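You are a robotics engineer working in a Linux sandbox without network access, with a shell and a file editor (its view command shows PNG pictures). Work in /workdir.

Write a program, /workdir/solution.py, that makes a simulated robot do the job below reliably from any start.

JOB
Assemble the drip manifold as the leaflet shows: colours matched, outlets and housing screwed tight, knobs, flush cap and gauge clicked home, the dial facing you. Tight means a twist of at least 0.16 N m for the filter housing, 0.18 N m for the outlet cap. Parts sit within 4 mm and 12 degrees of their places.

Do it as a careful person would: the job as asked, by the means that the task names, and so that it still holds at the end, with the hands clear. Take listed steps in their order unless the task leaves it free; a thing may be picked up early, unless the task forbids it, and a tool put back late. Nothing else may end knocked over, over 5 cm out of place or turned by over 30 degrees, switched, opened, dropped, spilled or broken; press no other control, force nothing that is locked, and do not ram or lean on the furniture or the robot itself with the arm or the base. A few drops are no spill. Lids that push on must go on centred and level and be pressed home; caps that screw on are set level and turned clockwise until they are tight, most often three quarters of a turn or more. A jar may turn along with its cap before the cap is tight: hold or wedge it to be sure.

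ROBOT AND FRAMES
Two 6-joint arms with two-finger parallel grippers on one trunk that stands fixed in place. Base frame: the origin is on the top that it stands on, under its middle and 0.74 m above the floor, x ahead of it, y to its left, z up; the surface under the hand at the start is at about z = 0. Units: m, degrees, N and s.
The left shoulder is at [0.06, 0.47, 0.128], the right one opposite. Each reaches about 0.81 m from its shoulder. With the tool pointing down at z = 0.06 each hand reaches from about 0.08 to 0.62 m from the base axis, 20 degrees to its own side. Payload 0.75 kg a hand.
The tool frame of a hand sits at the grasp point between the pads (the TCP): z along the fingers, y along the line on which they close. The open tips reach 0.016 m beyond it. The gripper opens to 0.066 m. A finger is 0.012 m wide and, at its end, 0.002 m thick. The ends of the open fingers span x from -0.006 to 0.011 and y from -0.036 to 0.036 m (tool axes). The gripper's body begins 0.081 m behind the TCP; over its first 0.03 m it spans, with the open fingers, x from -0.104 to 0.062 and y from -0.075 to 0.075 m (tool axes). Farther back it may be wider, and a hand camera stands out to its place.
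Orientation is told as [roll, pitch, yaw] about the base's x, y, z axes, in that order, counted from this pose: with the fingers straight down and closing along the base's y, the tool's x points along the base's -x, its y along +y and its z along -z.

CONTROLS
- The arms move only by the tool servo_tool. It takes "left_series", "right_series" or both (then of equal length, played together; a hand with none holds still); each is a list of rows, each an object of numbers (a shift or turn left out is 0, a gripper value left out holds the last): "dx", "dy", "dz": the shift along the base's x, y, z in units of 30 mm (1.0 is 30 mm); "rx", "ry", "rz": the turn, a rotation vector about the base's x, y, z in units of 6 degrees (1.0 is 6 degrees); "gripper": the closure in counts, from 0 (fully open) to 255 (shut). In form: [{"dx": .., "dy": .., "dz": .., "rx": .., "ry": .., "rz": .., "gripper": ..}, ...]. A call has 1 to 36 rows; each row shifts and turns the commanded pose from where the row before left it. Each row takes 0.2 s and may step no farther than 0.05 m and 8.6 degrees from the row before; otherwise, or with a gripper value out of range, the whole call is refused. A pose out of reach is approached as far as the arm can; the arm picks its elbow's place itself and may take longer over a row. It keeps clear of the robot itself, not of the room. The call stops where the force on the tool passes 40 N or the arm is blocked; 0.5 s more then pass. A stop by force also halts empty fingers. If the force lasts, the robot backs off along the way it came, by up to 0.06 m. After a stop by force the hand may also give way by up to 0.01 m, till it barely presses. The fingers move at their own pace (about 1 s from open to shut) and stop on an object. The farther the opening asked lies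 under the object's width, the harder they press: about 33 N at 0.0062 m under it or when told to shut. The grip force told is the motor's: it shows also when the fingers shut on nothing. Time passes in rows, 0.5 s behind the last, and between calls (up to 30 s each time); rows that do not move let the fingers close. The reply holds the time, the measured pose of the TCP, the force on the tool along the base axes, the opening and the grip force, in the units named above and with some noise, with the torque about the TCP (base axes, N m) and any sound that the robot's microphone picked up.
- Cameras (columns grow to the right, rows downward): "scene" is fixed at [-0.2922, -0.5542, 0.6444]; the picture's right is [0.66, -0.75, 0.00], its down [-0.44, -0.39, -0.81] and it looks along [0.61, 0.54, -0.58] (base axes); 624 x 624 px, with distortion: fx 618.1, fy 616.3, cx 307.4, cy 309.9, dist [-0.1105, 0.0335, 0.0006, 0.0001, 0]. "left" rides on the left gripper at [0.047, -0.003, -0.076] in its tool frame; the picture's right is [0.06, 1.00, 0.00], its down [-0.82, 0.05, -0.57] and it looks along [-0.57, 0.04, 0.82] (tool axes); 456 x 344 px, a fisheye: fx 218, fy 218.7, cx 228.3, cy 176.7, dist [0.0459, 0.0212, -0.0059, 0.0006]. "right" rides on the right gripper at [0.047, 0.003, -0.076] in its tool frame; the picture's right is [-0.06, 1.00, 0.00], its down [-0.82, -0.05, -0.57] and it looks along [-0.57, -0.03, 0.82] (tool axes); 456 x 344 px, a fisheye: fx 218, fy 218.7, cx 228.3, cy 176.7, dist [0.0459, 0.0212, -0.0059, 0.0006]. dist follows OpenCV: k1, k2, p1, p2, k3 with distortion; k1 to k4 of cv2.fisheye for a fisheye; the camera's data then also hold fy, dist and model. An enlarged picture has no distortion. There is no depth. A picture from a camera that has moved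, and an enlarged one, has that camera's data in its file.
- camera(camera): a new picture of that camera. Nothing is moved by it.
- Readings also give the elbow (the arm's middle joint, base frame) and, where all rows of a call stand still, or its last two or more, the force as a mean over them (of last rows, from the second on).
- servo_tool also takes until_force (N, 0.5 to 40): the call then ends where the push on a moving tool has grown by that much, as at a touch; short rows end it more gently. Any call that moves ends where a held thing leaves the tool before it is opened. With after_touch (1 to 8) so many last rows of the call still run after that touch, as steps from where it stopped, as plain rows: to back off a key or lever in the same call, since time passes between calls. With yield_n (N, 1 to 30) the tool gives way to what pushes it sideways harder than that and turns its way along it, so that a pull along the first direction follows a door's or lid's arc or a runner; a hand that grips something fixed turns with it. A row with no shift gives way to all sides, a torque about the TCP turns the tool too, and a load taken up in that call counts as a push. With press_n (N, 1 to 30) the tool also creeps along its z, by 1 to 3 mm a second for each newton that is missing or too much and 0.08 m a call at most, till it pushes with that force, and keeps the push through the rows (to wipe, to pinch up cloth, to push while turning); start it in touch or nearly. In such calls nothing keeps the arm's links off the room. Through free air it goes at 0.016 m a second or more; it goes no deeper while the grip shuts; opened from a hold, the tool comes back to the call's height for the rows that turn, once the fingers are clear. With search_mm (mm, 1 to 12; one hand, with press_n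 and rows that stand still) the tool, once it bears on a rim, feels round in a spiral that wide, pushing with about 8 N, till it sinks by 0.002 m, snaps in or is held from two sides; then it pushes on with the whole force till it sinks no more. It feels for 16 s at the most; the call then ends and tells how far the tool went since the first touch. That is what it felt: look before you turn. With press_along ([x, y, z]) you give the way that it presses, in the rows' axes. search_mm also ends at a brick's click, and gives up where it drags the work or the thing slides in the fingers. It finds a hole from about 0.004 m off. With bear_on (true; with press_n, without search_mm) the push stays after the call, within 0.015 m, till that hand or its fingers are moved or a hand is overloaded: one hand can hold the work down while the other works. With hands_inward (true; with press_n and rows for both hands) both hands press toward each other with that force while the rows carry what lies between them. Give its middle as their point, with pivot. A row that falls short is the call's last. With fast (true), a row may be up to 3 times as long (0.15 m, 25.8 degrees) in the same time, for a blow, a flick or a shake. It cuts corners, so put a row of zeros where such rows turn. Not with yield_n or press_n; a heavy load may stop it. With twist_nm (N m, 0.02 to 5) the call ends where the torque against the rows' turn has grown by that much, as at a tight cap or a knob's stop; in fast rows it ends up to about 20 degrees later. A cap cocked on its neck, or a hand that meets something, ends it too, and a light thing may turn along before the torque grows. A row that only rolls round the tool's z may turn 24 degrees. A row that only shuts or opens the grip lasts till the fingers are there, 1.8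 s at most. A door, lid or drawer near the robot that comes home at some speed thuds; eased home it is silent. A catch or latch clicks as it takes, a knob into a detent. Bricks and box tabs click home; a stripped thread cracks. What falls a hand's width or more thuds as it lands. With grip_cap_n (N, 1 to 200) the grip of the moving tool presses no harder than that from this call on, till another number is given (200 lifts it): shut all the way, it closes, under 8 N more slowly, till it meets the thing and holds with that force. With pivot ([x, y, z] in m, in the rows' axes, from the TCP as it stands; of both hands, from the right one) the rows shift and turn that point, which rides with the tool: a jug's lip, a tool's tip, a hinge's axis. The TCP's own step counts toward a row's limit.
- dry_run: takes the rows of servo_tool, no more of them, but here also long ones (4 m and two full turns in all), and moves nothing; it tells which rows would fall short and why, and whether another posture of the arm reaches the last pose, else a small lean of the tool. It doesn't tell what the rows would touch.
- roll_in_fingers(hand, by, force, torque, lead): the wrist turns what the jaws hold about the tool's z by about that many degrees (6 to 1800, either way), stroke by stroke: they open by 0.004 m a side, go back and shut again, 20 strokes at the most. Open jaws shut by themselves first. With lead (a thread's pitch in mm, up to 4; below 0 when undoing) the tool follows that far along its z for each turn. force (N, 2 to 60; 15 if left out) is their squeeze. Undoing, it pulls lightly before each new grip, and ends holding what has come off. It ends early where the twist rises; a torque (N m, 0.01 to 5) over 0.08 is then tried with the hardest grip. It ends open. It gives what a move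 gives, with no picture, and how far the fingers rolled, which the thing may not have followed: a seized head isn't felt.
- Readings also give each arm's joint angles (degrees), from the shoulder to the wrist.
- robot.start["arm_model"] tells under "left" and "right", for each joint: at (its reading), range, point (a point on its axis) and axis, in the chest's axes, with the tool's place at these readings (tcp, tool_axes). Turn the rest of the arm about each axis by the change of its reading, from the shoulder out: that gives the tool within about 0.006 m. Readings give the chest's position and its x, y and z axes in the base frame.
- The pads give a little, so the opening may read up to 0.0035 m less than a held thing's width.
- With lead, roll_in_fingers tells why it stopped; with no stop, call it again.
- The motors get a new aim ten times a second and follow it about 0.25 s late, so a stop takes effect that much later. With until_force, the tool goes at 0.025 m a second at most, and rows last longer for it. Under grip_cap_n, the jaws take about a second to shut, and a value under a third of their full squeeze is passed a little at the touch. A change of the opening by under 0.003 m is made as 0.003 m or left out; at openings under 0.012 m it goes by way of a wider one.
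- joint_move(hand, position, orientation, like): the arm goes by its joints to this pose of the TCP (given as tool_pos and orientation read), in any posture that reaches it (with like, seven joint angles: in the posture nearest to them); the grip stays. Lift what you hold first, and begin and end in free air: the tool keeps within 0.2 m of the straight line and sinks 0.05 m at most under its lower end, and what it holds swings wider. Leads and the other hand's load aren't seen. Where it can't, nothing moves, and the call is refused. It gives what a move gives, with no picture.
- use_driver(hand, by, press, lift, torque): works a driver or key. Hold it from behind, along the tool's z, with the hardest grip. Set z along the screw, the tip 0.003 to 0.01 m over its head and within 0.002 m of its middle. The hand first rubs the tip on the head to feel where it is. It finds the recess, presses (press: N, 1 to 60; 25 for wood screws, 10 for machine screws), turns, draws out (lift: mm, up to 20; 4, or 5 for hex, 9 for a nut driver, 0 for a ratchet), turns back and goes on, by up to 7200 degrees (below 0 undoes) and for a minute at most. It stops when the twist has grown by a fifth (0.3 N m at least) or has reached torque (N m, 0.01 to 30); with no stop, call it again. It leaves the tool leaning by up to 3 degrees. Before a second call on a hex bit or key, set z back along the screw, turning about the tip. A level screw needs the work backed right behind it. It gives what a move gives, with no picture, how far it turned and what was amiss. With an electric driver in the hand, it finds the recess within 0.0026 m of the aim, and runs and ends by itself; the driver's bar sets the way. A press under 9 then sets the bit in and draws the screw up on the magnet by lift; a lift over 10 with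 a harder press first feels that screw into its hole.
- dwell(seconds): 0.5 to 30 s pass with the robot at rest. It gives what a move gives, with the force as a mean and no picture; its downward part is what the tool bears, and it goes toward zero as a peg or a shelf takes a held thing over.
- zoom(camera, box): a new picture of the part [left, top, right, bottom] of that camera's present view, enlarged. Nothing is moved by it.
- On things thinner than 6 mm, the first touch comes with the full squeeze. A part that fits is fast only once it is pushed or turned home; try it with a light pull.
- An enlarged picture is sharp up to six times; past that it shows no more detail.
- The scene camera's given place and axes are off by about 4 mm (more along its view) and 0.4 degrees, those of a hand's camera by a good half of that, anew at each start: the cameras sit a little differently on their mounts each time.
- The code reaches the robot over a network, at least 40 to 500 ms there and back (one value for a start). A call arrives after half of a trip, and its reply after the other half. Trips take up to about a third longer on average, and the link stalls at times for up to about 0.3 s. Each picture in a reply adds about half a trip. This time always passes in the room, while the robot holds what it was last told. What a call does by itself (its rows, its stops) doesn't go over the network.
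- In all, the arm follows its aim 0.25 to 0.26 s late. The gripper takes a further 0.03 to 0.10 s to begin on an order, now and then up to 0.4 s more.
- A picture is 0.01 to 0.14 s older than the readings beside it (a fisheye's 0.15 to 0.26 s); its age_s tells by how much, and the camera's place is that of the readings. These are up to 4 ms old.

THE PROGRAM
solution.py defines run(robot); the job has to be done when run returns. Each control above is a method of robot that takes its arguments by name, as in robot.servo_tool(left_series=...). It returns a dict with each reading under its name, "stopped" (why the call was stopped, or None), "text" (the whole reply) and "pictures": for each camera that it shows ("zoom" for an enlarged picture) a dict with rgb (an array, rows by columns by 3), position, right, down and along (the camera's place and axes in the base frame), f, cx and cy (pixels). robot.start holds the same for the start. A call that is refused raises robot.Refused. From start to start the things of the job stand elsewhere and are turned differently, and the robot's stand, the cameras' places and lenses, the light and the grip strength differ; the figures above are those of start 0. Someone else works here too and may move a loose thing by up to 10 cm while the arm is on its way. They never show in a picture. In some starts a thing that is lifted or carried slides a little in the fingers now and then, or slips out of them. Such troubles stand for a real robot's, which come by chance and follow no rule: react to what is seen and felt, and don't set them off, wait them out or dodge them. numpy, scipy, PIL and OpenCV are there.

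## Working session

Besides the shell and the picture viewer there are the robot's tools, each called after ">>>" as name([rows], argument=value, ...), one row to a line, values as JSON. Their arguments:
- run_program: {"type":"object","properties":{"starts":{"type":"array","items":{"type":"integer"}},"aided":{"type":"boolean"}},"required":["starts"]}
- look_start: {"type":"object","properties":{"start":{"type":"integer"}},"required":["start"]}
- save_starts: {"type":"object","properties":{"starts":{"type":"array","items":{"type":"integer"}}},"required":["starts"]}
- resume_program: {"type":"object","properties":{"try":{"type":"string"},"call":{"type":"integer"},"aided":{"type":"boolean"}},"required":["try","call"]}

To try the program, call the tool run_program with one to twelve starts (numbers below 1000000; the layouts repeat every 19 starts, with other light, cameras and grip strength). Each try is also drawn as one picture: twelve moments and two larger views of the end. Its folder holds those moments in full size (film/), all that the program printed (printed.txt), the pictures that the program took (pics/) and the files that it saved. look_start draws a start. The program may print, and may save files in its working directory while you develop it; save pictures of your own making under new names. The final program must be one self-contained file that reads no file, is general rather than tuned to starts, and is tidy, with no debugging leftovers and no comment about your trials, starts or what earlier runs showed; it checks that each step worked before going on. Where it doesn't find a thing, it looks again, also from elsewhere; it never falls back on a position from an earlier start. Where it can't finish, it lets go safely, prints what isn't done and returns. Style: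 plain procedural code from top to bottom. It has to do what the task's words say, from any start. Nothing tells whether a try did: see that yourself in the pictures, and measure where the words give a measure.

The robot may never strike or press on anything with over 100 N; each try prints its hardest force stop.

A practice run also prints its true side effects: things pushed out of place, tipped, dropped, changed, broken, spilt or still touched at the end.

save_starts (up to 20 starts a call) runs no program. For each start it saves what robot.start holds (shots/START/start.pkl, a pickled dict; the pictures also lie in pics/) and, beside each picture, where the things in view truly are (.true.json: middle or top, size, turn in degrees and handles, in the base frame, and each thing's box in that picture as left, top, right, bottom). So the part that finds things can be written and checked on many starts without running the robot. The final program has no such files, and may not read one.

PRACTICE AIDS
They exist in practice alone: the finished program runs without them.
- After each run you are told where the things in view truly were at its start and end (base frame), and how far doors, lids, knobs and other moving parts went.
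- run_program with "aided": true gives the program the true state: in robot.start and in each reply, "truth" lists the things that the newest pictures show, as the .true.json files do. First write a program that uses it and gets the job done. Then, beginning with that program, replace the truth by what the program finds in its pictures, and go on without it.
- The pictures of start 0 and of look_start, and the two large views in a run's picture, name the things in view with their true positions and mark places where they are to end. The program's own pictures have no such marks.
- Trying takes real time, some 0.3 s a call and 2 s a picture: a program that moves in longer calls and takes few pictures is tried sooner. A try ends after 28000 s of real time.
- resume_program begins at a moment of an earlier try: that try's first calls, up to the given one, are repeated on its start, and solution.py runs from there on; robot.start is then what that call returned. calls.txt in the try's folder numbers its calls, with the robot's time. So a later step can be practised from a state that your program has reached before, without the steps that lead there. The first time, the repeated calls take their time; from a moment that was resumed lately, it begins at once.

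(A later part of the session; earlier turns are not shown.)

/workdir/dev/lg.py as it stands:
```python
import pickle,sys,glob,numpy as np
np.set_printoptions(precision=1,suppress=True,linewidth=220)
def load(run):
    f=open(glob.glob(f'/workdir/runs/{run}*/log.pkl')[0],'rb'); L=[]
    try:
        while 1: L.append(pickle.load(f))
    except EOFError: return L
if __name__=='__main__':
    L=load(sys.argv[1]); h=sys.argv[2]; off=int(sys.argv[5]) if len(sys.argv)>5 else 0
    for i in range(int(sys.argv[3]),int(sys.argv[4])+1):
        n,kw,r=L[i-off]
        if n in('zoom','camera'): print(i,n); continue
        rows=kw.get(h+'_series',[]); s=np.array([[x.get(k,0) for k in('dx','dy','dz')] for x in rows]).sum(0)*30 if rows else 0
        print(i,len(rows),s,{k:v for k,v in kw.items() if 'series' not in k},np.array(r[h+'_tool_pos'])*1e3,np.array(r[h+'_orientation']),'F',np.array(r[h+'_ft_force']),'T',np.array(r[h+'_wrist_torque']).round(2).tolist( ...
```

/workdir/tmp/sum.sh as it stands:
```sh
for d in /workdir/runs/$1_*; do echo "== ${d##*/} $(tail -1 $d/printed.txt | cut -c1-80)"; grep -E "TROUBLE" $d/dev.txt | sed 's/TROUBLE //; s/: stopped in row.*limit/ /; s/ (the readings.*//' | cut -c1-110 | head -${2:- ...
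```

```bash
cd /workdir; cat src/sb_run.py; cat src/s8_plan.py
```

```text
# ---------------------------------------------------------------- the job

# Heights (mm) of each part's lower end: at home, surely inside, at the rim, and clear of everything.
HEIGHTS = {'knob': (47, 52, 56, 56), 'insert': (62.5, 68, 78, 78), 'cap': (68, 76, 86.7, 86.7),
           'screen': (58, 65, 74.2, 74.2), 'housing': (62.4, 71.5, 74.2, 116), 'flush cap': (121.5, 126, 131.4, 131.4),
           'gauge': (58.5, 65, 72.2, 72.2), 'marker': (17.5, 28, 42.3, 42.3)}


def new_place(kind, colour, x, y):
    """A place, with the side on which the hand's camera sees most of the manifold and how much that counts."""
    seat, inside, mouth, entry = np.array(HEIGHTS[kind]) * MM
    frame = shifted(x * MM, y * MM, seat)
    frames = [frame @ spin for spin in SPINS] if kind in ROUND else [frame]
    camera, view = ((-1, 0, 0), 0.6) if kind in ROUND else ((0, -1, 0), 2)
    return Record(kind=kind, colour=colour, frame=frame, frames=frames, camera=camera, view=view,
                  inside=inside - seat, mouth=mouth - seat, entry=entry - seat,
                  click=kind in ('knob', 'flush cap', 'gauge'), twist=kind in ('cap', 'housing'),
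                  thing=None, turned=0.0, done=False)


def leaflet_steps(job):
    """The places on the manifold, in the leaflet's order."""
    lines = list(zip(job.labels, LINES))
    return ([new_place('knob', None, VALVE_X, y) for _, y in lines]
            + [new_place('insert', colour, 0, y) for colour, y in lines]
            + [new_place('cap', None, 0, y) for _, y in lines]
            + [new_place(kind, None, 0, FILTER_Y) for kind in ('screen', 'housing', 'flush cap')]
            + [new_place('gauge', None, 0, PORT_Y)]
            + [new_place('marker', colour, RAIL_X, y) for colour, y in lines])


def serving_arms(job, place):
    """The arms that reach a place well, the nearer one first."""
    def distance(arm):
        return norm((seat_of(job, place)[:3, 3] - arm.shoulder)[:2])

    near, far = sorted(job.arms, key=distance)
    limit = 0.56 if place.twist else 0.61 if place.kind in ROUND else 0.8
    return [near, far] if distance(far) < limit else [near]


def bringing_arms(job, place):
    """The gauge lies on its dial, so it goes in sideways, with its back to the arm. It must then be free to turn."""
    def able(arm):
        gauge = new_thing('gauge', None, place.frames[0] @ turned(z=arm.side * 90 * DEG), job.board)
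        frames = [pose_of(job, gauge) @ turned(z=-arm.side * less * DEG) for less in (0, 10)]
        if any(best_frame(arm, obstacles(job), frames, grasp, hand_points(width + 0.011), place)[0] < 25
               for width, grasp in mounting_grasps(gauge, -90)):
            plan = plan_move(job, arms, gauge, [true_board(job.errors) @ place.frames[0]], place)
            return plan and plan.cost < 28
        return False

    arms = serving_arms(job, place)
    return place.kind == 'gauge' and list(filter(able, arms)) or arms


def plan_mounting(job, thing, place):
    """A move to the place. A gauge that stands in it sideways may have to be turned in steps."""
    frames = [true_board(job.errors) @ frame for frame in place.frames]
    if thing.kind == 'gauge' and not is_upright(thing.pose):
        frames = [frames[0] @ turned(z=yaw * DEG) for yaw in (90, 80, -90, -80)]
        return plan_move(job, bringing_arms(job, place), thing, frames, place)
    for rest in (0, 0.3, 0.6) if thing.kind == 'gauge' else (0,):
        ends = [frame @ turned(z=rest * heading(thing.pose[:, 0])) for frame in frames]
        plan = plan_move(job, serving_arms(job, place), thing, ends, place)
        if plan:
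            return plan
    return None


def mount(job, plan, place):
    """Takes a part to its place, or takes hold of it there, and makes it fast unless it has yet to be turned."""
    arm, thing, seated = plan.arm, plan.thing, plan.thing.base is job.board
    grip(job, plan)
    place.frame, place.thing = inv(true_board(job.errors)) @ plan.end, thing
    if not seated:
        lift(job, arm)
        put_in(job, arm, place)
    elif thing.kind not in ROUND:
        turn_in_place(job, arm, place)
        sink(job, arm, place)
    if thing.kind in ROUND or abs(heading(place.frame[:, 0])) < 4 * DEG:
        return finish(job, arm, place)
    rest = shifted(z=offset_from(job, place)[2]) @ turned(z=np.pi * thing.flipped)
    loosen(job, arm, job.board, place.frame @ rest)
    thing.flipped = False
    height_seen(job, arm, place)  #D
    withdraw(job, arm)


def prepare(job, thing, place):
    """Sets a thing down anew: upright if it can be, and where the arm that mounts it can take it."""
    pose, arms, plan = pose_of(job, thing), bringing_arms(job, place), None
    arm = arms[thing.moves // 2 % len(arms)]
    if thing.kind not in ROUND and not thing.moves:
        arm = min(arms, key=lambda arm: norm(arm.shoulder - pose[:3, 3]))
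    if thing.kind in ROUND and pose[2, 2] > -0.7:
        plan = plan_setting_down(job, thing, arm, 0)
    if not plan and not is_upright(pose):
        plan = plan_setting_down(job, thing, arm, 90 if is_on_end(thing) else max(KINDS[thing.kind][1][:2], key=abs))
    if not plan:
        thing.trust -= 0.3
        raise Trouble('there is no way to take the %s' % thing.kind)
    grip(job, plan)
    lift(job, plan.arm)
    set_down(job, plan.arm, plan.end)
    thing.moves += 1


def suitable(job, place):
    return [thing for thing in job.things if (thing.kind, thing.colour) == (place.kind, place.colour)
            and thing.base is not job.board and thing.trust > 0.45]


def views_near(job, spot):
    """All viewpoints, a little aside after each failure, in the order of how well they show a spot."""
    def distance(option):
        arm, view = option
        return norm(spot - at_height(dict(arm.lens, pose=view_pose(arm, *view) @ arm.mount), (arm.lens['cx'], 90), 0))

    aside = np.r_[np.sin(2.4 * job.failures), np.cos(2.4 * job.failures), 0, 0, 0] * 0.025
    return sorted(product(job.arms, np.add(TABLE_VIEWS + BOARD_VIEWS + SPARE_VIEWS, aside)), key=distance)


def look_for(job, place):
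    """Looks the table over, first near where the last thing went missing, till a part for the place turns up."""
    if place.kind == 'marker':
        find_markers(job, [(arm, view_from(job, arm, *view)) for arm, view in views_near(job, job.rack_spot)[:6]])
    for arm, view in views_near(job, job.last_seen):
        if any(thing.trust > 0.7 for thing in suitable(job, place)):
            return
        pic = view_from(job, arm, *view)
        sight_board(job, arm, pic)
        scan(job, arm, pic)
        DEV.things(job)  #D
    for thing in job.things:      # it may have been mistaken for another thing, so the next look judges all anew
        if is_loose(thing) and thing.kind != 'rack':
            thing.trust = min(thing.trust, 0.69)


def advance(job, place):
    """Makes the next move towards having the right part home in a place."""
    thing, arm = place.thing, serving_arms(job, place)[0]
    if thing in job.things and thing.base is job.board and thing.trust < 0.45:
        job.things.remove(thing)
    if thing not in job.things or thing.base is not job.board:
        if not any(thing.trust > 0.65 for thing in suitable(job, place)):
            look_for(job, place)
        if not suitable(job, place):
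            raise Trouble('no %s is to be seen' % place.kind)
        thing = min(suitable(job, place),
                    key=lambda thing: norm(middle_of(job, thing) - arm.shoulder) + 3 * max(0.8 - thing.trust, 0))
    job.last_seen = middle_of(job, thing)
    plan = plan_mounting(job, thing, place) if is_upright(thing.pose) or thing.kind not in ROUND else None
    if plan and (thing.base or thing.moves > 1 or (plan.tilt < 32 * DEG if thing.kind in ROUND else plan.cost < 30)):
        mount(job, plan, place)
    else:
        prepare(job, thing, place)


def put_aside(job, arm):
    """Sets the held thing down on a free spot, in the first way of resting that its grasp allows."""
    thing, hand = arm.held, hand_points(min(arm.width + 0.011, 0.066))
    tilts = sorted(KINDS[thing.kind][1], key=lambda tilt: abs(np.cos(tilt * DEG) - pose_of(job, thing)[2, 2]))
    for tilt, spot in product(tilts + [0], free_spots(job, thing, arm)[:60:5]):
        rest = resting(thing.shape, turned(y=tilt * DEG))
        frame = best_frame(arm, obstacles(job), [spot @ spin @ rest for spin in SPINS], arm.grasp, hand)[1]
        if frame is not None:
            return set_down(job, arm, frame)
    raise Trouble('there is no room for the %s' % thing.kind)


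def recover(job):
    """Empties the hands and takes them up. What has left the fingers away from its place is forgotten."""
    for arm in job.arms:
        thing = arm.held
        place = next((place for place in job.places if place.thing is thing and not place.done), None)
        if thing and place and norm(offset_from(job, place)) < (place.inside if holds(job, arm) else 0.02):
            loosen(job, arm, job.board, place.frame @ shifted(z=np.clip(offset_from(job, place)[2], 0, place.inside)))
        elif thing and not holds(job, arm):
            job.things.remove(thing)
            job.last_seen, thing.arm, arm.held = tool_pose(job, arm)[:3, 3], None, None
        elif thing:
            relax(job, arm)
            withdraw(job, arm)
            put_aside(job, arm)
        if tool_pose(job, arm)[2, 3] < OVERHEAD + 0.02:
            set_grip(job, arm, max(job.reply[arm.hand + '_opening'], arm.width + 0.011))
            withdraw(job, arm)
    for view in BOARD_VIEWS + SPARE_VIEWS:
        if job.lost:
            pic = view_from(job, job.arms[0], *view)
            job.lost = not (sight_board(job, job.arms[0], pic, 45)
                            or find_labels(job, job.arms[0], pic) and sight_board(job, job.arms[0], pic, 45))


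def fill(job, place):
    """Gets the right part home in a place. A pose at which a step has failed is avoided from then on."""
    troubled, job.failures = False, 0
    for _ in range(16):
        try:
            if troubled:
                recover(job)
            troubled, job.aim = False, None
            advance(job, place)
        except Trouble as trouble:
            print('%s; trying again' % trouble)
            troubled, job.failures = True, job.failures + 1
            if job.aim:
                job.aim[0].failed.append(job.aim[1])
            DEV.log('TROUBLE', trouble); DEV.checkpoint(job, 'trouble')  #D
        if place.done:
            return
    raise Trouble('the %s could not be fitted' % place.kind)


def stand_back(job):
    """Lets go of whatever is held and takes both hands clear."""
    for _ in range(3):
        try:
            recover(job)
            for arm in job.arms:
                travel(job, arm, rest_pose(arm), 0.066)
            return
        except Trouble as trouble:
            print(trouble)


def run(robot):
    job = new_job(robot)
    try:
        get_to_know(job)
        job.places = leaflet_steps(job)
        for place in job.places:
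            DEV.checkpoint(job, 'STEP %d %s' % ([other is place for other in job.places].index(True), place.kind))  #D
            fill(job, place)
    except Trouble as trouble:
        print('Giving up: %s.' % trouble)
    stand_back(job)
    undone = [' '.join(filter(None, (place.colour, place.kind))) for place in job.places if not place.done]
    if undone or not job.places:
        print('Not done: %s.' % (', '.join(undone) or 'the whole assembly'))
    else:
        print('The manifold is assembled.')
# ---------------------------------------------------------------- planning a move

# How a kind of thing is gripped, standing and otherwise: its width there and the fingertips' height on it (mm).
# A second way is a makeshift for a tight spot.
GRIPS = {'knob': ([(25.8, 3.5)], [(25.8, 8)]), 'insert': ([(25, 18)], [(25, 20.5)]), 'cap': ([(36, 7)], [(36, 12)]),
         'screen': ([(26, 33)], [(26, 33)]), 'housing': ([(46.2, 33)], [(46.2, 35)]),
         'flush cap': ([(22, 3.5)], [(22, 8)]), 'gauge': ([(20.4, 38)], [(44, 45), (20, 12.5)]),
         'marker': ([(4, 79)], [(44, 85)])}
SPINS = [turned(z=spin * DEG) for spin in range(0, 360, 15)]
THIN = 0.005
BENT = 37 * DEG       # with a straighter elbow, the joints' friction alone comes near the force that stops the arm
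FOLDED = 130 * DEG    # with an elbow bent further, the arm is stiff against the table and unsteady when it leans


def grasps_of(thing):
    """Widths, tool poses in the thing's frame, and costs. Flat things are taken by their faces where they stand."""
    upright = is_upright(thing.pose)
    yaws = (0,) if thing.kind in ROUND else (90, -90) if upright else (0, 180)
    for rank, (width, tips) in enumerate(np.array(GRIPS[thing.kind][not upright]) * MM):
        hand = hand_points(width + 0.004)
        leans = np.arange(15, 68, 7.5) if width < THIN else np.arange(-150, 151, 7.5)      # a thin tip stays in view
        ways = list(product(yaws, leans, [0]))
        if thing.kind == 'gauge' and width > 0.04:      # its round case can also be taken askew
            ways += product(yaws, (-90, 90), (-45, -30, -15, 15, 30, 45))
        for yaw, lean, skew in np.array(ways) * DEG:
            height, depth = (tips + 0.006 * abs(np.sin(lean)), 0) if upright else (tips, 0.003)
            grasp = shifted(z=height) @ turned(x=skew) @ pointing((0, 0, 0), yaw, lean) @ shifted(z=depth - TIP)
            if clearance(carry(grasp, hand), thing.shape) > 0:
                low_camera = thing.kind in ROUND and not upright and lean < 0
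                yield width, grasp, 8 * rank + 4 * abs(skew) + 6 * low_camera


def alike(thing, pose):
    """The poses in which a thing looks the same and can be gripped with the fingers level, or nearly so."""
    if thing.kind not in ROUND:
        return [pose]
    frames = [pose @ spin for spin in SPINS]
    return frames if abs(pose[2, 2]) > 0.9 else [frame for frame in frames if abs(frame[2, 1]) < 0.55]


def above_table(tool):
    """The pose, raised if need be so that the fingertips stay off the table."""
    lowest = carry(tool, [(-0.006, 0, TIP), (0.01, 0, TIP)])[:, 2].min()
    return shifted(z=max(0, 0.001 - lowest)) @ tool


def in_range(arm, tool, entry, bent=0.0):
    """Whether the arm reaches a pose, and the same so much higher, with a little to spare."""
    spare = unit((tool[:3, 3] - arm.shoulder) * (1, 1, 0)) * 0.005 + (0, 0, entry)
    return min(leeway(arm, tool), leeway(arm, shifted(*spare) @ tool)) > 0 and joints_for(arm, tool)[2] > bent


def room_for(arm, solids, tool, hand):
    """The least room that the hand has on its way down to a pose."""
    if carry(tool, hand)[:, 2].min() < -0.002:
        return 0.0
    points = np.vstack([carry(raised(arm, tool, height), hand) for height in (0, 0.03, 0.07, 0.12)])
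    return min(clearance(points, solids), carry(tool, HAND_BODY)[:, 2].min() - 0.006)


def room_in_turning(arm, solids, start, end, grasp, hand):
    """The least room that the hand has while it turns a thing on the spot."""
    tools = [turned_about(start, angle) @ start @ grasp for angle in np.linspace(0, difference(start, end)[5], 8)]
    if min(leeway(arm, tool) for tool in tools) < 0 or np.ptp([joints_for(arm, tool)[5] for tool in tools]) > np.pi:
        return 0.0
    return min(clearance(carry(tool, hand), solids) for tool in tools)


def cost_of_room(room):
    return ((0.012 - room) / 0.003) ** 2 if room > 0.0015 else np.inf


def free_turn(arm, solids, seat, grasp, hand):
    """How far the hand can go round a seat's axis from a grasp: back (below zero) and clockwise."""
    limits = []
    for sense in (-1, 1):
        for angle in np.arange(10, 310, 10) * sense * DEG:
            tool = turned_about(seat, angle) @ seat @ grasp
            if (not in_range(arm, tool, 0.01, BENT) or sense * joints_for(arm, tool)[5] > 152 * DEG
                    or clearance(carry(tool, hand), solids) < 0.003):
                break
        limits.append(angle - sense * 10 * DEG)
    return limits


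def best_frame(arm, solids, frames, grasp, hand, place=None):
    """The cost of the best of several poses for a thing in this grasp, and that pose."""
    entry, bent = (place.entry + 0.008, BENT) if place else (0.02, 0)
    options, best = [], (np.inf, None)
    for frame in frames:
        tool = above_table(frame @ grasp)
        if tilt_of(tool) < 67 * DEG and in_range(arm, tool, entry, bent):
            joints = joints_for(arm, tool)
            facing = place.view * angle_between(tool[:3, 0] * (1, 1, 0), place.camera) if place else 0.6 * joints[5]
            failures = sum(is_near(moved_to(failed, failed[:3, 3] * (1, 1, 0) + tool[:3, 3] * UP), tool, 0.03, 25 * DEG)
                           for failed in arm.failed)
            leaning = (tilt_of(tool) / (15 * DEG)) ** 2 * (1 + max(joints[2] - FOLDED, 0) / (10 * DEG))
            cost = leaning + 20 * abs(tool[2, 1]) + abs(facing) + 0.5 * abs(joints[3]) + 2 * failures ** 2
            options.append((cost, frame, tool))
    for cost, frame, tool in sorted(options, key=lambda option: option[0]):
        if cost >= best[0]:
            break
        cost += cost_of_room(room_for(arm, solids, tool, hand))
        if cost < best[0]:
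            best = cost, frame
    if place and place.twist and best[0] < np.inf:
        back, forth = free_turn(arm, solids, best[1], grasp, hand)
        return best[0] + (200 * DEG / (forth - back + DEG)) ** 2, best[1]
    return best


def plan_move(job, arms, thing, frames, place=None):
    """The best arm and grasp for taking a thing to one of these poses, if there is any."""
    def least_cost(grip):
        tilts = min(tilt_of(start @ grip[1]) for start in starts), tilt_of(frames[0] @ grip[1])
        return grip[2] + (norm(tilts) / (15 * DEG)) ** 2

    solids, starts, best = obstacles(job, thing), alike(thing, pose_of(job, thing)), None
    for width, grasp, awkward in sorted(grasps_of(thing), key=least_cost):
        if least_cost((width, grasp, awkward)) > (best.cost if best else 42):
            break
        for arm, gap in product(arms, (0.02, 0.012)):
            opening = min(width + gap, 0.066)
            leaving = hand_points(min(width + 0.011, 0.066))
            cost, start = best_frame(arm, solids, starts, grasp, hand_points(opening),
                                     place if thing.base is job.board else None)
            more, end = best_frame(arm, solids, frames, grasp, leaving, place) if cost < np.inf else (np.inf, None)
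            cost += more + awkward + 2 * (gap < 0.02)
            if cost < np.inf and thing.base is job.board:
                cost += cost_of_room(room_in_turning(arm, solids, start, end, grasp, leaving))
            if cost < (best.cost if best else np.inf):
                best = Record(cost=cost, arm=arm, thing=thing, grasp=grasp, start=start, end=end, width=width,
                              opening=opening, room=room_for(arm, solids, end @ grasp, leaving),
                              tilt=tilt_of(end @ grasp))
    return best


def free_spots(job, thing, arm):
    """Spots on the table with room round them and within an arm's easy reach, the best first."""
    solids, spots = obstacles(job, thing), []
    here = pose_of(job, thing)[:3, 3]
    near = here if norm((here - arm.shoulder)[:2]) < 0.5 else (0.22, 0)
    for x in np.arange(0.1, 0.5, 0.02):
        for y in np.arange(-0.4, 0.41, 0.02):
            if 0.24 < np.hypot(x - arm.shoulder[0], y - arm.shoulder[1]) < 0.55:
                room = clearance(np.array([(x, y, 0.01), (x, y, 0.06)]), solids, 0.07)
                if room > 0.035:
                    spots.append((np.hypot(x - near[0], y - near[1]) - 3 * room, x, y))
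    return [shifted(x, y) for _, x, y in sorted(spots)]


def mounting_grasps(thing, tilt):
    """The grasps for mounting a thing that rests at this tilt: from above, or, if it lies, aslant by its upper end."""
    grasps = grasps_of(new_thing(thing.kind, thing.colour, turned(y=tilt * DEG)))
    return [(width, grasp) for width, grasp, awkward in grasps
            if abs(tilt_of(grasp) - 45 * DEG * bool(tilt)) < DEG and not awkward]


def plan_setting_down(job, thing, arm, tilt):
    """A move to a spot from which this arm can take the thing on."""
    def handy(frame):
        return any(best_frame(arm, solids, alike(thing, frame), grasp, hand_points(min(width + 0.02, 0.066)))[0]
                   < (20 if tilt else 3) for width, grasp in onward)

    rest, solids, plans = resting(thing.shape, turned(y=tilt * DEG)), obstacles(job, thing), []
    onward, turn = mounting_grasps(thing, tilt), abs(np.arccos(pose_of(job, thing)[2, 2]) - abs(tilt) * DEG)
    for rank, spot in enumerate(free_spots(job, thing, arm)[5 * max(thing.moves - 1, 0)::4][:12]):
        frames = [spot @ spin @ rest for spin in SPINS]
        frames = list(filter(handy, frames)) if tilt else frames * handy(frames[0])
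        plan = plan_move(job, job.arms, thing, frames) if frames else None
        if plan:
            plans.append((plan.cost + rank / 2, rank, plan))
            if plan.room > 0.008 and plan.tilt < 10 * DEG + turn / 2:
                break
    return min(plans)[2] if plans else None
```

```bash
cd /workdir; bash tmp/sum.sh 043 2>&1 | cut -c1-220 | head -80
```

```text
== 043_start100 The manifold is assembled.
#502 the cap is not where it was
#744 the marker is not home
== 043_start101 The manifold is assembled.
#796 the marker would not go in
#809 the marker is not where it was
== 043_start102 The manifold is assembled.
#247 what was taken for the insert does not look like it
#428 the right hand met something: stopped in row 4 (right hand): the held thing left the tool; the commanded 
== 043_start110 The manifold is assembled.
#239 what was taken for the insert does not look like it
== 043_start92 The manifold is assembled.
== 043_start93 The manifold is assembled.
== 043_start94 The manifold is assembled.
#62 what was taken for the knob does not look like it
#906 the marker cannot be brought over its place
== 043_start95 The manifold is assembled.
#694 what was taken for the gauge does not look like it
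#705 what was taken for the gauge does not look like it
== 043_start96 The manifold is assembled.
#61 what was taken for the knob does not look like it
#360 the right hand met something: stopped in row 5 (right hand): the held thing left the tool; the commanded 
== 043_start97 The manifold is assembled.
== 043_start98 The manifold is assembled.
== 043_start99 The manifold is assembled.
```

```bash
cd /workdir; for s in 94 100 101; do echo "=== $s"; grep -v "things\|board " runs/043_start$s/dev.txt | grep -n -B28 -A3 "TROUBLE.*marker" | cut -c1-200 | head -90; done
```

```text
=== 94
594-#879 shut t 2004.80 F [ 3.03 -0.29  5.7 ] T [-0.15  0.18  0.13] open 2.90 32.60
595-#881 swing -2.50 38.59
596-#881 in hand [ 0.5   0.19  0.21 -0.03 -2.41 -0.32] match 0.89 59
597-#882 CHECKPOINT over marker t 2417 cpu 69
598-#885 swing 0.10 50.80
599-#885 in hand [ 0.47  0.1   0.21  0.23 -2.31 -0.31] match 0.94 66
600-#885 line up [ 1.35 -1.05  3.19]
601-#886 line up [-0.51  1.16  4.47]
602-#887 line up [ 1.25 -2.15  2.85]
603-#889 swing 0.00 66.60
604-#889 in hand [ 0.47  0.08  0.21  0.27 -2.31 -0.29] match 0.79 77
605-#889 line up [0.54 2.02 7.09]
606-#890 line up [-0.29 -1.4   2.72]
607-#891 dip [-0.17  0.76 27.4 ] aim 21.80 t 2030.70 F [-15.5 -13.4   0. ] T [ 0.1  -0.27 -0.09] open 2.90 32.70
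608-#892 scribbled [-2.67  2.16 27.21] t 2038.30 F [-3.5 -4.4  6.2] T [-0.17  0.25  0.14] open 2.90 33.60
609-#893 scribbled [-3.01  4.89 26.78] t 2045.90 F [-6.3 -4.8  4.1] T [ 0.02 -0.2  -0.03] open 2.90 33.10
610-#894 scribbled [-2.29  0.99 25.46] t 2053.50 F [-18.2 -16.1  -3.3] T [ 0.2  -0.37 -0.07] open 2.90 32.90
611-#896 risen t 2056.20 F [-21.4 -18.8  -9.8] T [ 0.25 -0.22 -0.02] open 2.90 33.10
612-#900 swing -4.40 47.25
613-#900 in hand [ 1.68  0.13  0.3   0.02 -6.71 -0.27] match 0.64 65
614-#900 line up [-2.51  5.04  5.03]
615-#901 line up [-5.27 -3.63  1.4 ]
616-#902 line up [-3.61 -3.86  2.99]
617-#904 swing -0.10 67.30
618-#904 in hand [ 1.71  0.13  0.3   0.29 -6.81 -0.25] match 0.78 76
619-#904 line up [-4.31 -4.05  3.91]
620-#905 line up [-5.19 -3.53  7.36]
621-#906 line up [-7.7  -7.22  3.13]
622:#906 TROUBLE the marker cannot be brought over its place
623-#906 CHECKPOINT trouble t 2509 cpu 70
624-#910 swing -0.20 34.67
625-#910 in hand [ 1.76  0.3   0.31  0.22 -7.01 -0.23] match 0.95 61
=== 100
457-#713 shut t 1526.40 F [-3.13  3.29 -0.95] T [-0.02 -0.15 -0.04] open 19.20 33.00
458-#713 to turn -0.49 t 1526.40 F [-3.13  3.29 -0.95] T [-0.02 -0.15 -0.04] open 19.20 33.00
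459-#713 sunk [ 0.81 -0.02  3.16] t 1526.40 F [-3.13  3.29 -0.95] T [-0.02 -0.15 -0.04] open 19.20 33.00
460-#714    reply: None | heard snap []
461-#714 pressed 20 snap t 1529.70 F [ 2.06 -3.2  19.48] T [0.56 0.8  0.02] open 19.20 32.90
462-#718 check 0.00 0 [0. 0. 0. 0. 0. 0.]
463-#719 CHECKPOINT STEP 16 marker t 1919 cpu 62
464-#719 TAKE green marker right [ 0.4  -0.31  0.01] cost 28.15 tilts 52.73 52.50 room 10.22 t 1535.30
465-#723 look 0.70 likeness 0.74 0.79
466-#723 miss [  1.8   -1.92 -55.17] [-1.37  0.76 -0.51]
467-#725 look 0.71 likeness 0.66 1.00
468-#725 miss [-0.01  0.46 -1.58] [ 1.33  0.12 -0.07]
469-#726 shut t 1550.20 F [-0.82 -1.55  3.89] T [ 0.08 -0.01  0.08] open 2.70 32.80
470-#728 swing -3.50 24.17
471-#728 in hand [ 0.65  0.22  0.61 -0.34 -4.57  0.07] match 0.87 85
472-#729 CHECKPOINT over marker t 1939 cpu 63
473-#732 swing 0.00 35.13
474-#732 in hand [ 0.65  0.21  0.61 -0.26 -4.57  0.03] match 0.89 144
475-#732 line up [1.2  1.13 7.25]
476-#733 line up [-1.12 -0.01  4.43]
477-#734 dip [-2.02  0.15 22.89] aim 21.80 t 1566.50 F [-18.9 -17.6   0.1] T [ 0.01 -0.26 -0.12] open 2.70 32.90
478-#735 dip [-1.98  0.98 22.74] aim 17.80 t 1567.70 F [-6.2 -7.2  5.9] T [-0.27  0.19  0.23] open 2.70 33.10
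479-#736 scribbled [-4.17  2.23 22.49] t 1575.20 F [-9.6 -8.8  3.9] T [ 0.18  0.08 -0.04] open 2.70 33.20
480-#737 scribbled [-1.92 -0.57 14.26] t 1582.60 F [-5.3 -5.1 -0.2] T [ 0.28 -0.01  0.19] open 3.00 33.50
481-#738 dip [-1.82 -0.84 11.75] aim 11.26 t 1584.00 F [-3.  -3.7  3.1] T [-0.04  0.01  0.23] open 3.00 33.70
482-#739 dip [-1.45 -1.14  3.58] aim 5.26 t 1585.50 F [-12.6 -10.5  -0.1] T [ 0.44 -0.35 -0.2 ] open 3.00 32.80
483-#740 sunk [-1.38 -1.31 -1.78] t 1586.70 F [10.2 10.3  5.8] T [ 0.09 -0.07  0.2 ] open 3.00 33.30
484-#743 check 0.95 72 [-0.06 -0.   10.4  -0.02 -2.28  0.82]
485:#744 TROUBLE the marker is not home
486-#744 CHECKPOINT trouble t 1999 cpu 64
487-#746 TAKE green marker left [0.47 0.08 0.03] cost 14.69 tilts 15.00 15.00 room 12.00 t 1595.20
488-#750 miss [  0.99   1.92 -61.48] [ 0.02  0.26 -0.17]
=== 101
507-#767 in hand [ 3.64 -0.28 -1.17  0.06 -7.3   0.06] match 0.63 58
508-#767 line up [-0.97  5.45  3.23]
509-#768 line up [-0.35  0.33  3.59]
510-#769 dip [-3.16  0.17 23.46] aim 21.80 t 1634.80 F [-18.4 -19.4  -6. ] T [ 0.26 -0.2  -0.11] open 2.90 33.20
511-#770 dip [-2.05  1.42 23.44] aim 17.80 t 1636.00 F [-16.5 -18.9  -3.4] T [ 0.16 -0.33 -0.04] open 2.90 33.10
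512-#771 scribbled [-3.07  2.49 23.35] t 1643.40 F [-3.6 -2.8  5. ] T [ 0.04 -0.06  0.04] open 2.90 33.20
513-#772 scribbled [-1.77  3.07 23.04] t 1650.80 F [ -9.7 -10.8  -0.3] T [ 0.33 -0.39 -0.12] open 2.90 33.00
514-#773 scribbled [-2.7  -0.39 22.32] t 1658.20 F [ -9.3 -10.3   1.2] T [-0.1   0.12  0.08] open 2.90 32.50
515-#774 searched [ 1.43  8.82 19.02] t 1675.60 F [ 0.53 -1.07 13.83] T [-0.51  0.09  0.08] open 2.90 33.00
516-#775 dip [ 1.39 10.58 18.82] aim 15.02 t 1676.80 F [-10.7 -15.7  12.5] T [-0.18 -0.28 -0.05] open 2.90 32.70
517-#777 risen t 1679.10 F [-19.  -21.   -8.2] T [ 0.29 -0.16 -0.01] open 2.90 32.80
518-#781 swing -1.50 72.66
519-#781 in hand [ 4.09 -0.29 -1.07  0.3  -8.8   0.05] match 0.71 53
520-#781 line up [0.98 1.81 0.4 ]
521-#782 line up [ 1.82  0.53 27.78]
522-#783 line up [-0.96  2.32  5.92]
523-#785 swing -0.10 69.50
524-#785 in hand [ 4.12 -0.23 -1.06  0.47 -8.9   0.05] match 0.83 54
525-#785 line up [ 1.33 -0.16  4.84]
526-#786 dip [ 1.62  1.01 24.67] aim 21.80 t 1694.10 F [3.7 4.  6.4] T [-0.26  0.25  0.07] open 2.90 33.20
527-#787 dip [-0.09 -0.96 18.69] aim 17.80 t 1695.30 F [-1.9 -4.2  2.9] T [-0.15  0.16  0.04] open 2.90 33.00
528-#788 dip [ 0.01 -0.76 18.39] aim 13.80 t 1696.50 F [-6.6 -8.4  2.7] T [-0.21  0.07  0.02] open 2.90 32.80
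529-#789 scribbled [ 0.19  1.48 18.17] t 1703.80 F [12.5 13.3 14.8] T [-0.33  0.14  0.05] open 2.90 33.20
530-#790 scribbled [-0.33  2.06 17.97] t 1711.30 F [-2.  -1.2  5. ] T [ 0.04 -0.08 -0.05] open 2.90 32.80
531-#791 scribbled [-0.81  1.42 17.9 ] t 1718.60 F [-17.9 -18.7  -4.2] T [ 0.39 -0.36 -0.05] open 2.90 32.50
532-#792 searched [ 1.04 10.49 12.73] t 1736.00 F [ 0.75  1.46 14.2 ] T [-0.01 -0.25 -0.06] open 3.20 32.60
533-#793 dip [ 0.85 10.66 12.64] aim 6.73 t 1737.40 F [-15.  -14.8  10.9] T [-0.01 -0.28 -0.11] open 3.20 32.70
534-#795 risen t 1739.70 F [-19.6 -21.7  -8.2] T [ 0.31 -0.24 -0.03] open 3.20 32.30
535:#796 TROUBLE the marker would not go in
536-#796 CHECKPOINT trouble t 2374 cpu 71
537-#800 swing 5.70 47.88
538-#800 in hand [ 2.41 -0.13 -1.38  0.81 -3.2  -0.03] match 0.79 59
539-#802 down [-0.68 -1.15 -3.45] t 1751.80 F [0.8 0.4 4.6] T [-0.09  0.12  0.02] open 3.20 33.20
540-#807 TAKE orange marker right [ 0.22 -0.    0.  ] cost 6.80 tilts 22.50 22.50 room 12.00 t 1758.90
541-#809 gone marker [ 0.22 -0.    0.  ]
542:#809 TROUBLE the marker is not where it was
543-#809 CHECKPOINT trouble t 2391 cpu 72
544-#811 TAKE orange marker left [ 0.21 -0.    0.  ] cost 5.47 tilts 15.00 15.00 room 0.00 t 1764.30
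545-#815 look 0.93 likeness 0.93 0.67
```

```bash
cd /workdir; for s in 96 102; do echo "=== $s"; grep -v "things\|board " runs/043_start$s/dev.txt | grep -B22 -A8 "TROUBLE.*met" | cut -c1-330; done
```

```text
=== 96
#330 shut t 557.20 F [1.   1.46 5.72] T [-0.11  0.09  0.  ] open 34.40 32.20
#332 in hand [-0.38  0.44  1.52  0.44 -0.85  0.57] match 0.76 107
#333 CHECKPOINT over cap t 668 cpu 44
#336 in hand [-0.56  0.46  1.67  0.41 -0.89  0.58] match 0.74 109
#336 line up [ 0.25 -0.06  1.44]
#337 dip [-0.62 -1.05 17.75] aim 15.70 t 568.00 F [-0.3 -1.3  3.3] T [-0.26  0.23  0.02] open 34.40 31.70
#338 dip [-0.16 -0.66 16.74] aim 11.70 t 569.00 F [ 0.7 -2.1  5.6] T [-0.23  0.21 -0.02] open 34.40 31.80
#339 scribbled [-0.39 -1.01 10.19] t 576.20 F [5.2 6.1 4. ] T [-0.26  0.07 -0.04] open 34.40 32.00
#340 dip [-0.29 -0.91  9.99] aim 5.70 t 577.50 F [-10.8 -14.9   3.1] T [ 0.15 -0.04  0.05] open 34.40 31.80
#341 scribbled [ 1.48 -0.21  5.69] t 584.70 F [14.8 19.2 13.6] T [-0.25  0.12 -0.01] open 34.20 31.10
#342 sunk [ 1.43 -0.21  5.6 ] t 585.90 F [ 4.9  4.8 10.7] T [0.1  0.22 0.04] open 34.20 31.70
#342 strokes -100.00 0.00
#343 stroke 0.00 total 0.00 [ 1.49 -0.21  5.61]  t 587.10 F [ 6.42  8.03 11.04] T [-0.19  0.05 -0.03] open 34.20 32.50
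#347 regrip [ 0.66 -1.71 -3.17] [ 1.53  0.74 -0.01]
#348 shut t 593.70 F [-8.1  -9.05  1.43] T [-0.34  0.32 -0.02] open 35.00 32.10
#349 stroke 99.78 total 99.78 [-0.79 -0.32  5.69]  t 597.20 F [-16.79 -24.19  -7.32] T [ 0.64 -0.26  0.1 ] open 35.00 32.00
#353 regrip [-0.09 -1.28 -3.71] [ 1.68  1.61 -0.02]
#354 shut t 603.80 F [-14.15 -16.02  -1.57] T [ 0.33 -0.33 -0.06] open 34.40 32.40
#355 stroke 99.79 total 199.57 [-0.8  -0.06  4.75]  t 607.80 F [-21.52 -30.39  -1.49] T [ 0.88 -0.23  0.14] open 34.40 31.90
#357    reply: stopped in row 1 (right hand): the force on the tool passed its limit at 40 N (the readings are from after the stop); the commanded pose is now the measured one | heard None []
#359 regrip [1.58 1.18 5.72] [ 2.16  5.08 -0.11]
#360    reply: stopped in row 5 (right hand): the held thing left the tool; the commanded pose is now the measured one | heard None []
#360 TROUBLE the right hand met something: stopped in row 5 (right hand): the held thing left the tool; the commanded pose is now the measured one
#360 CHECKPOINT trouble t 740 cpu 45
#362 TAKE None cap right [ 0.42 -0.03  0.07] cost 8.58 tilts 15.00 15.00 room 9.45 t 617.00
#365 miss [  1.95  -0.55 -57.91] [ 0.37 -0.26 -0.5 ]
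#367 miss [ 0.99 -0.39 -3.32] [0.   0.19 0.41]
#369 miss [-0.35  0.71  1.96] [ 0.27 -0.1  -0.22]
#370 shut t 629.00 F [3.42 4.14 6.1 ] T [-0.27  0.34 -0.05] open 33.90 31.90
#370 strokes -90.00 40.00
#371 stroke 39.88 total 239.46 [ 2.58 -0.08  4.64]  t 631.00 F [ -9.35 -16.85  -5.76] T [ 0.39 -0.09  0.17] open 33.90 32.30
=== 102
#402 shut t 697.90 F [0.43 0.14 6.15] T [-0.09  0.04  0.  ] open 34.80 33.10
#404 in hand [-1.73  0.29  1.69 -0.22 -0.1  -0.18] match 0.80 114
#405 CHECKPOINT over cap t 814 cpu 43
#408 in hand [-2.09  0.28  2.03 -0.21 -0.1  -0.18] match 0.73 106
#408 line up [-0.02  3.14  7.21]
#409 line up [ 0.61 -1.51  5.47]
#410 line up [-0.55  0.9   3.82]
#411 dip [-0.72  0.73 17.2 ] aim 15.70 t 714.00 F [1.9 0.7 5.2] T [-0.19  0.27  0.03] open 34.80 33.40
#412 dip [-0.37  0.39 16.64] aim 11.70 t 715.00 F [6.5 5.7 8.9] T [-0.24  0.2  -0.02] open 34.80 33.10
#413 scribbled [-0.8  -0.13  8.51] t 722.20 F [-0.4 -0.5  3.9] T [ 0.07 -0.16  0.02] open 34.80 32.90
#414 dip [-0.46 -0.02  8.03] aim 5.51 t 723.50 F [ -9.5 -12.4  -0.2] T [ 0.36 -0.3   0.04] open 34.80 33.20
#415 dip [-0.31  0.12  7.72] aim -0.49 t 724.70 F [-2.  -4.   6.5] T [-0.28  0.01  0.02] open 34.80 33.00
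#415 sunk [-0.31  0.12  7.72] t 724.70 F [-2.  -4.   6.5] T [-0.28  0.01  0.02] open 34.80 33.00
#415 strokes -110.00 10.00
#416 stroke 10.15 total 10.15 [ 1.02 -0.36  4.72]  t 726.10 F [-17.55 -21.72  -5.5 ] T [ 0.41 -0.25  0.04] open 34.60 32.10
#420 regrip [-0.83 -0.32 -3.64] [ 0.54  2.18 -0.02]
#421 shut t 733.50 F [-12.1  -11.28  -1.08] T [ 0.21 -0.21 -0.1 ] open 35.10 32.80
#422 stroke 119.96 total 130.11 [0.82 0.5  5.6 ]  t 738.40 F [-20.22 -23.68  -1.37] T [ 0.87 -0.23  0.1 ] open 34.80 33.20
#424    reply: stopped in row 1 (right hand): the force on the tool passed its limit at 40 N (the readings are from after the stop); the commanded pose is now the measured one | heard None []
#426 regrip [-2.39  7.38 22.84] [ 1.59  5.55 -0.14]
#427 regrip [-0.89 -0.48 -4.14] [-0.77  0.14  0.17]
#428    reply: stopped in row 4 (right hand): the held thing left the tool; the commanded pose is now the measured one | heard None []
#428 TROUBLE the right hand met something: stopped in row 4 (right hand): the held thing left the tool; the commanded pose is now the measured one
#428 CHECKPOINT trouble t 879 cpu 44
#430 TAKE None cap right [ 0.44 -0.06  0.07] cost 7.53 tilts 7.50 7.50 room 9.45 t 751.00
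#433 miss [  1.16   0.61 -53.47] [ 0.4  -0.47 -0.03]
#435 miss [ 1.04  1.29 -6.25] [-0.28  0.3  -0.12]
#437 miss [-0.28  0.53  2.69] [ 0.28 -0.29  0.33]
#438 shut t 763.70 F [-1.38 -2.6   3.33] T [0.29 0.22 0.07] open 34.10 33.00
#438 strokes -80.00 50.00
#439 stroke 49.72 total 179.83 [0.17 0.75 5.15]  t 766.10 F [-18.   -21.58  -5.86] T [ 0.31 -0.13  0.08] open 34.10 33.30
```

```bash
cd /workdir; grep -h "reply: stopped" runs/043_start*/dev.txt | grep -v "twist" | cut -c1-260 | sed 's/^#[0-9]* *//' | sort | uniq -c | sort -rn | head -30; grep -c "twist" runs/043_start*/dev.txt
```

```text
     14 reply: stopped in row 3 (right hand): the torque grew by the amount asked; the commanded pose is now the measured one | heard None []
      9 reply: stopped in row 3 (left hand): the torque grew by the amount asked; the commanded pose is now the measured one | heard None []
      7 reply: stopped in row 18 (right hand): the torque grew by the amount asked; the commanded pose is now the measured one | heard None []
      6 reply: stopped in row 2 (left hand): the torque grew by the amount asked; the commanded pose is now the measured one | heard None []
      4 reply: stopped in row 5 (left hand): the torque grew by the amount asked; the commanded pose is now the measured one | heard None []
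      4 reply: stopped in row 17 (right hand): the torque grew by the amount asked; the commanded pose is now the measured one | heard None []
      3 reply: stopped in row 5 (right hand): the torque grew by the amount asked; the commanded pose is now the measured one | heard None []
      3 reply: stopped in row 14 (right hand): the torque grew by the amount asked; the commanded pose is now the measured one | heard None []
      3 reply: stopped in row 13 (left hand): the torque grew by the amount asked; the commanded pose is now the measured one | heard None []
      2 reply: stopped in row 4 (right hand): the torque grew by the amount asked; the commanded pose is now the measured one | heard None []
      2 reply: stopped in row 22 (right hand): the torque grew by the amount asked; the commanded pose is now the measured one | heard None []
      2 reply: stopped in row 2 (right hand): the torque grew by the amount asked; the commanded pose is now the measured one | heard None []
      2 reply: stopped in row 13 (right hand): the torque grew by the amount asked; the commanded pose is now the measured one | heard None []
      2 reply: stopped in row 12 (left hand): the torque grew by the amount asked; the commanded pose is now the measured one | heard None []
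      2 reply: stopped in row 1 (right hand): the force on the tool passed its limit at 40 N (the readings are from after the stop); the commanded pose is now the measured one | heard None []
      1 reply: stopped in row 9 (left hand): the torque grew by the amount asked; the commanded pose is now the measured one | heard None []
      1 reply: stopped in row 7 (left hand): the torque grew by the amount asked; the commanded pose is now the measured one | heard None []
      1 reply: stopped in row 5 (right hand): the held thing left the tool; the commanded pose is now the measured one | heard None []
      1 reply: stopped in row 4 (right hand): the held thing left the tool; the commanded pose is now the measured one | heard None []
      1 reply: stopped in row 4 (left hand): the torque grew by the amount asked; the commanded pose is now the measured one | heard None []
      1 reply: stopped in row 36 (left hand): the torque grew by the amount asked; the commanded pose is now the measured one | heard None []
      1 reply: stopped in row 30 (right hand): the torque grew by the amount asked; the commanded pose is now the measured one | heard None []
      1 reply: stopped in row 27 (right hand): the torque grew by the amount asked; the commanded pose is now the measured one | heard None []
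      1 reply: stopped in row 21 (right hand): the torque grew by the amount asked; the commanded pose is now the measured one | heard None []
      1 reply: stopped in row 20 (right hand): the torque grew by the amount asked; the commanded pose is now the measured one | heard None []
      1 reply: stopped in row 19 (right hand): the torque grew by the amount asked; the commanded pose is now the measured one | heard None []
      1 reply: stopped in row 16 (right hand): the torque grew by the amount asked; the commanded pose is now the measured one | heard None []
      1 reply: stopped in row 12 (right hand): the force on the tool passed its limit at 41 N (the readings are from after the stop); the commanded pose is now the measured one | heard snap []
      1 reply: stopped in row 10 (left hand): the torque grew by the amount asked; the commanded pose is now the measured one | heard None []
runs/043_start100/dev.txt:0
runs/043_start101/dev.txt:0
runs/043_start102/dev.txt:0
runs/043_start110/dev.txt:0
runs/043_start92/dev.txt:0
runs/043_start93/dev.txt:0
runs/043_start94/dev.txt:0
runs/043_start95/dev.txt:0
runs/043_start96/dev.txt:0
runs/043_start97/dev.txt:0
runs/043_start98/dev.txt:0
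runs/043_start99/dev.txt:0
```

```bash
cd /workdir; python dev/lg.py 043_start96 right 353 361 | cut -c1-260; python dev/lg.py 043_start102 right 420 429 | cut -c1-260; sed -n '355,362p' runs/043_start96/calls.txt | cut -c1-200
```

```text
353 camera
354 1 [0 0 0] {} [417.1 -24.7  99.3] [ -3.7  -5.1 102.9] F [-17.1 -19.5  -0.4] T [0.33, -0.33, -0.06] 0.0344  
355 15 [0.7 4.5 3.5] {'twist_nm': 0.25} [417.9 -23.5  99. ] [-3.  -7.1  3.1] F [-21.9 -30.   -1.2] T [0.88, -0.23, 0.14] 0.0344  
356 1 [ 1.9  2.9 18.2] {} [419.1 -21.9  99.4] [-2.7 -7.4  3.1] F [-20.9 -28.2 -12.5] T [-0.4, 0.11, -0.05] 0.0344  
357 1 [0 0 0] {} [419.2 -21.6 100.5] [-2.6 -7.5  3. ] F [-5.2 -7.6 -2.6] T [0.36, -0.12, 0.02] 0.0445 stopped in row 1 (right hand): the force on the to 
358 15 [ -3.7  -3.1 -20.8] {} [418.7 -25.7  89.6] [ -7.5  -3.9 102.7] F [-3.7 -6.2  2.6] T [0.02, -0.1, -0.07] 0.0353  
359 camera
360 9 [2.1 0.4 3.7] {} [422.4 -30.9  97.6] [ -2.2  -6.  101.1] F [-7.3 -7.8 -4.9] T [0.28, -0.08, 0.01] 0.0342 stopped in row 5 (right hand): the held thing left 
361 1 [0 0 0] {} [421.5 -30.9  97.6] [ -2.1  -5.8 101.2] F [-4.7 -6.9 -2.9] T [0.17, -0.08, -0.02] 0.047  
420 camera
421 1 [0 0 0] {} [444.  -58.7 104.6] [ -1.3  -9.6 109.2] F [-10.9 -10.1   0.5] T [0.21, -0.21, -0.1] 0.0351  
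422 17 [-3.7  3.2 -1.1] {'twist_nm': 0.25} [441.1 -56.3 101.6] [  0.2  -3.8 -10.6] F [-20.1 -25.   -1.6] T [0.87, -0.23, 0.1] 0.0348  
423 1 [ 1.7  2.1 15.4] {} [441.1 -56.4 101.7] [  0.2  -3.7 -10.7] F [-24.1 -28.4 -12. ] T [0.27, -0.3, 0.03] 0.0351  
424 1 [0 0 0] {} [441.3 -56.  102.2] [  0.3  -3.7 -10.7] F [-1.4 -1.3  0. ] T [0.01, -0.09, 0.03] 0.045 stopped in row 1 (right hand): the force on the to 
425 17 [  0.   -5.3 -23. ] {} [445.7 -66.9  77. ] [ -4.2  -7.6 108.4] F [ 2.9 -0.9 -1.7] T [0.03, -0.09, -0.11] 0.0354  
426 camera
427 9 [-2.7  4.8  9.5] {} [444.3 -58.8 105.1] [  0.1 -11.7 108. ] F [7.5 4.3 8.6] T [-0.22, 0.22, 0.01] 0.0359  
428 10 [-0.9 -0.4 -4.3] {} [445.7 -63.7 114.7] [  0.4 -10.7 107.7] F [-0.8 -1.8 -0.3] T [-0.02, -0.13, -0.02] 0.0351 stopped in row 4 (right hand): the held thing left 
429 1 [0 0 0] {} [445.7 -63.7 114.8] [  0.4 -10.7 107.7] F [-8.6 -7.9 -3.8] T [0.13, -0.29, -0.01] 0.0471  
355 607.8 s servo_tool
356 608.5 s servo_tool
357 609.2 s servo_tool
358 612.8 s servo_tool
359 612.8 s camera
360 614.7 s servo_tool
361 615.7 s servo_tool
362 617.0 s servo_tool
```

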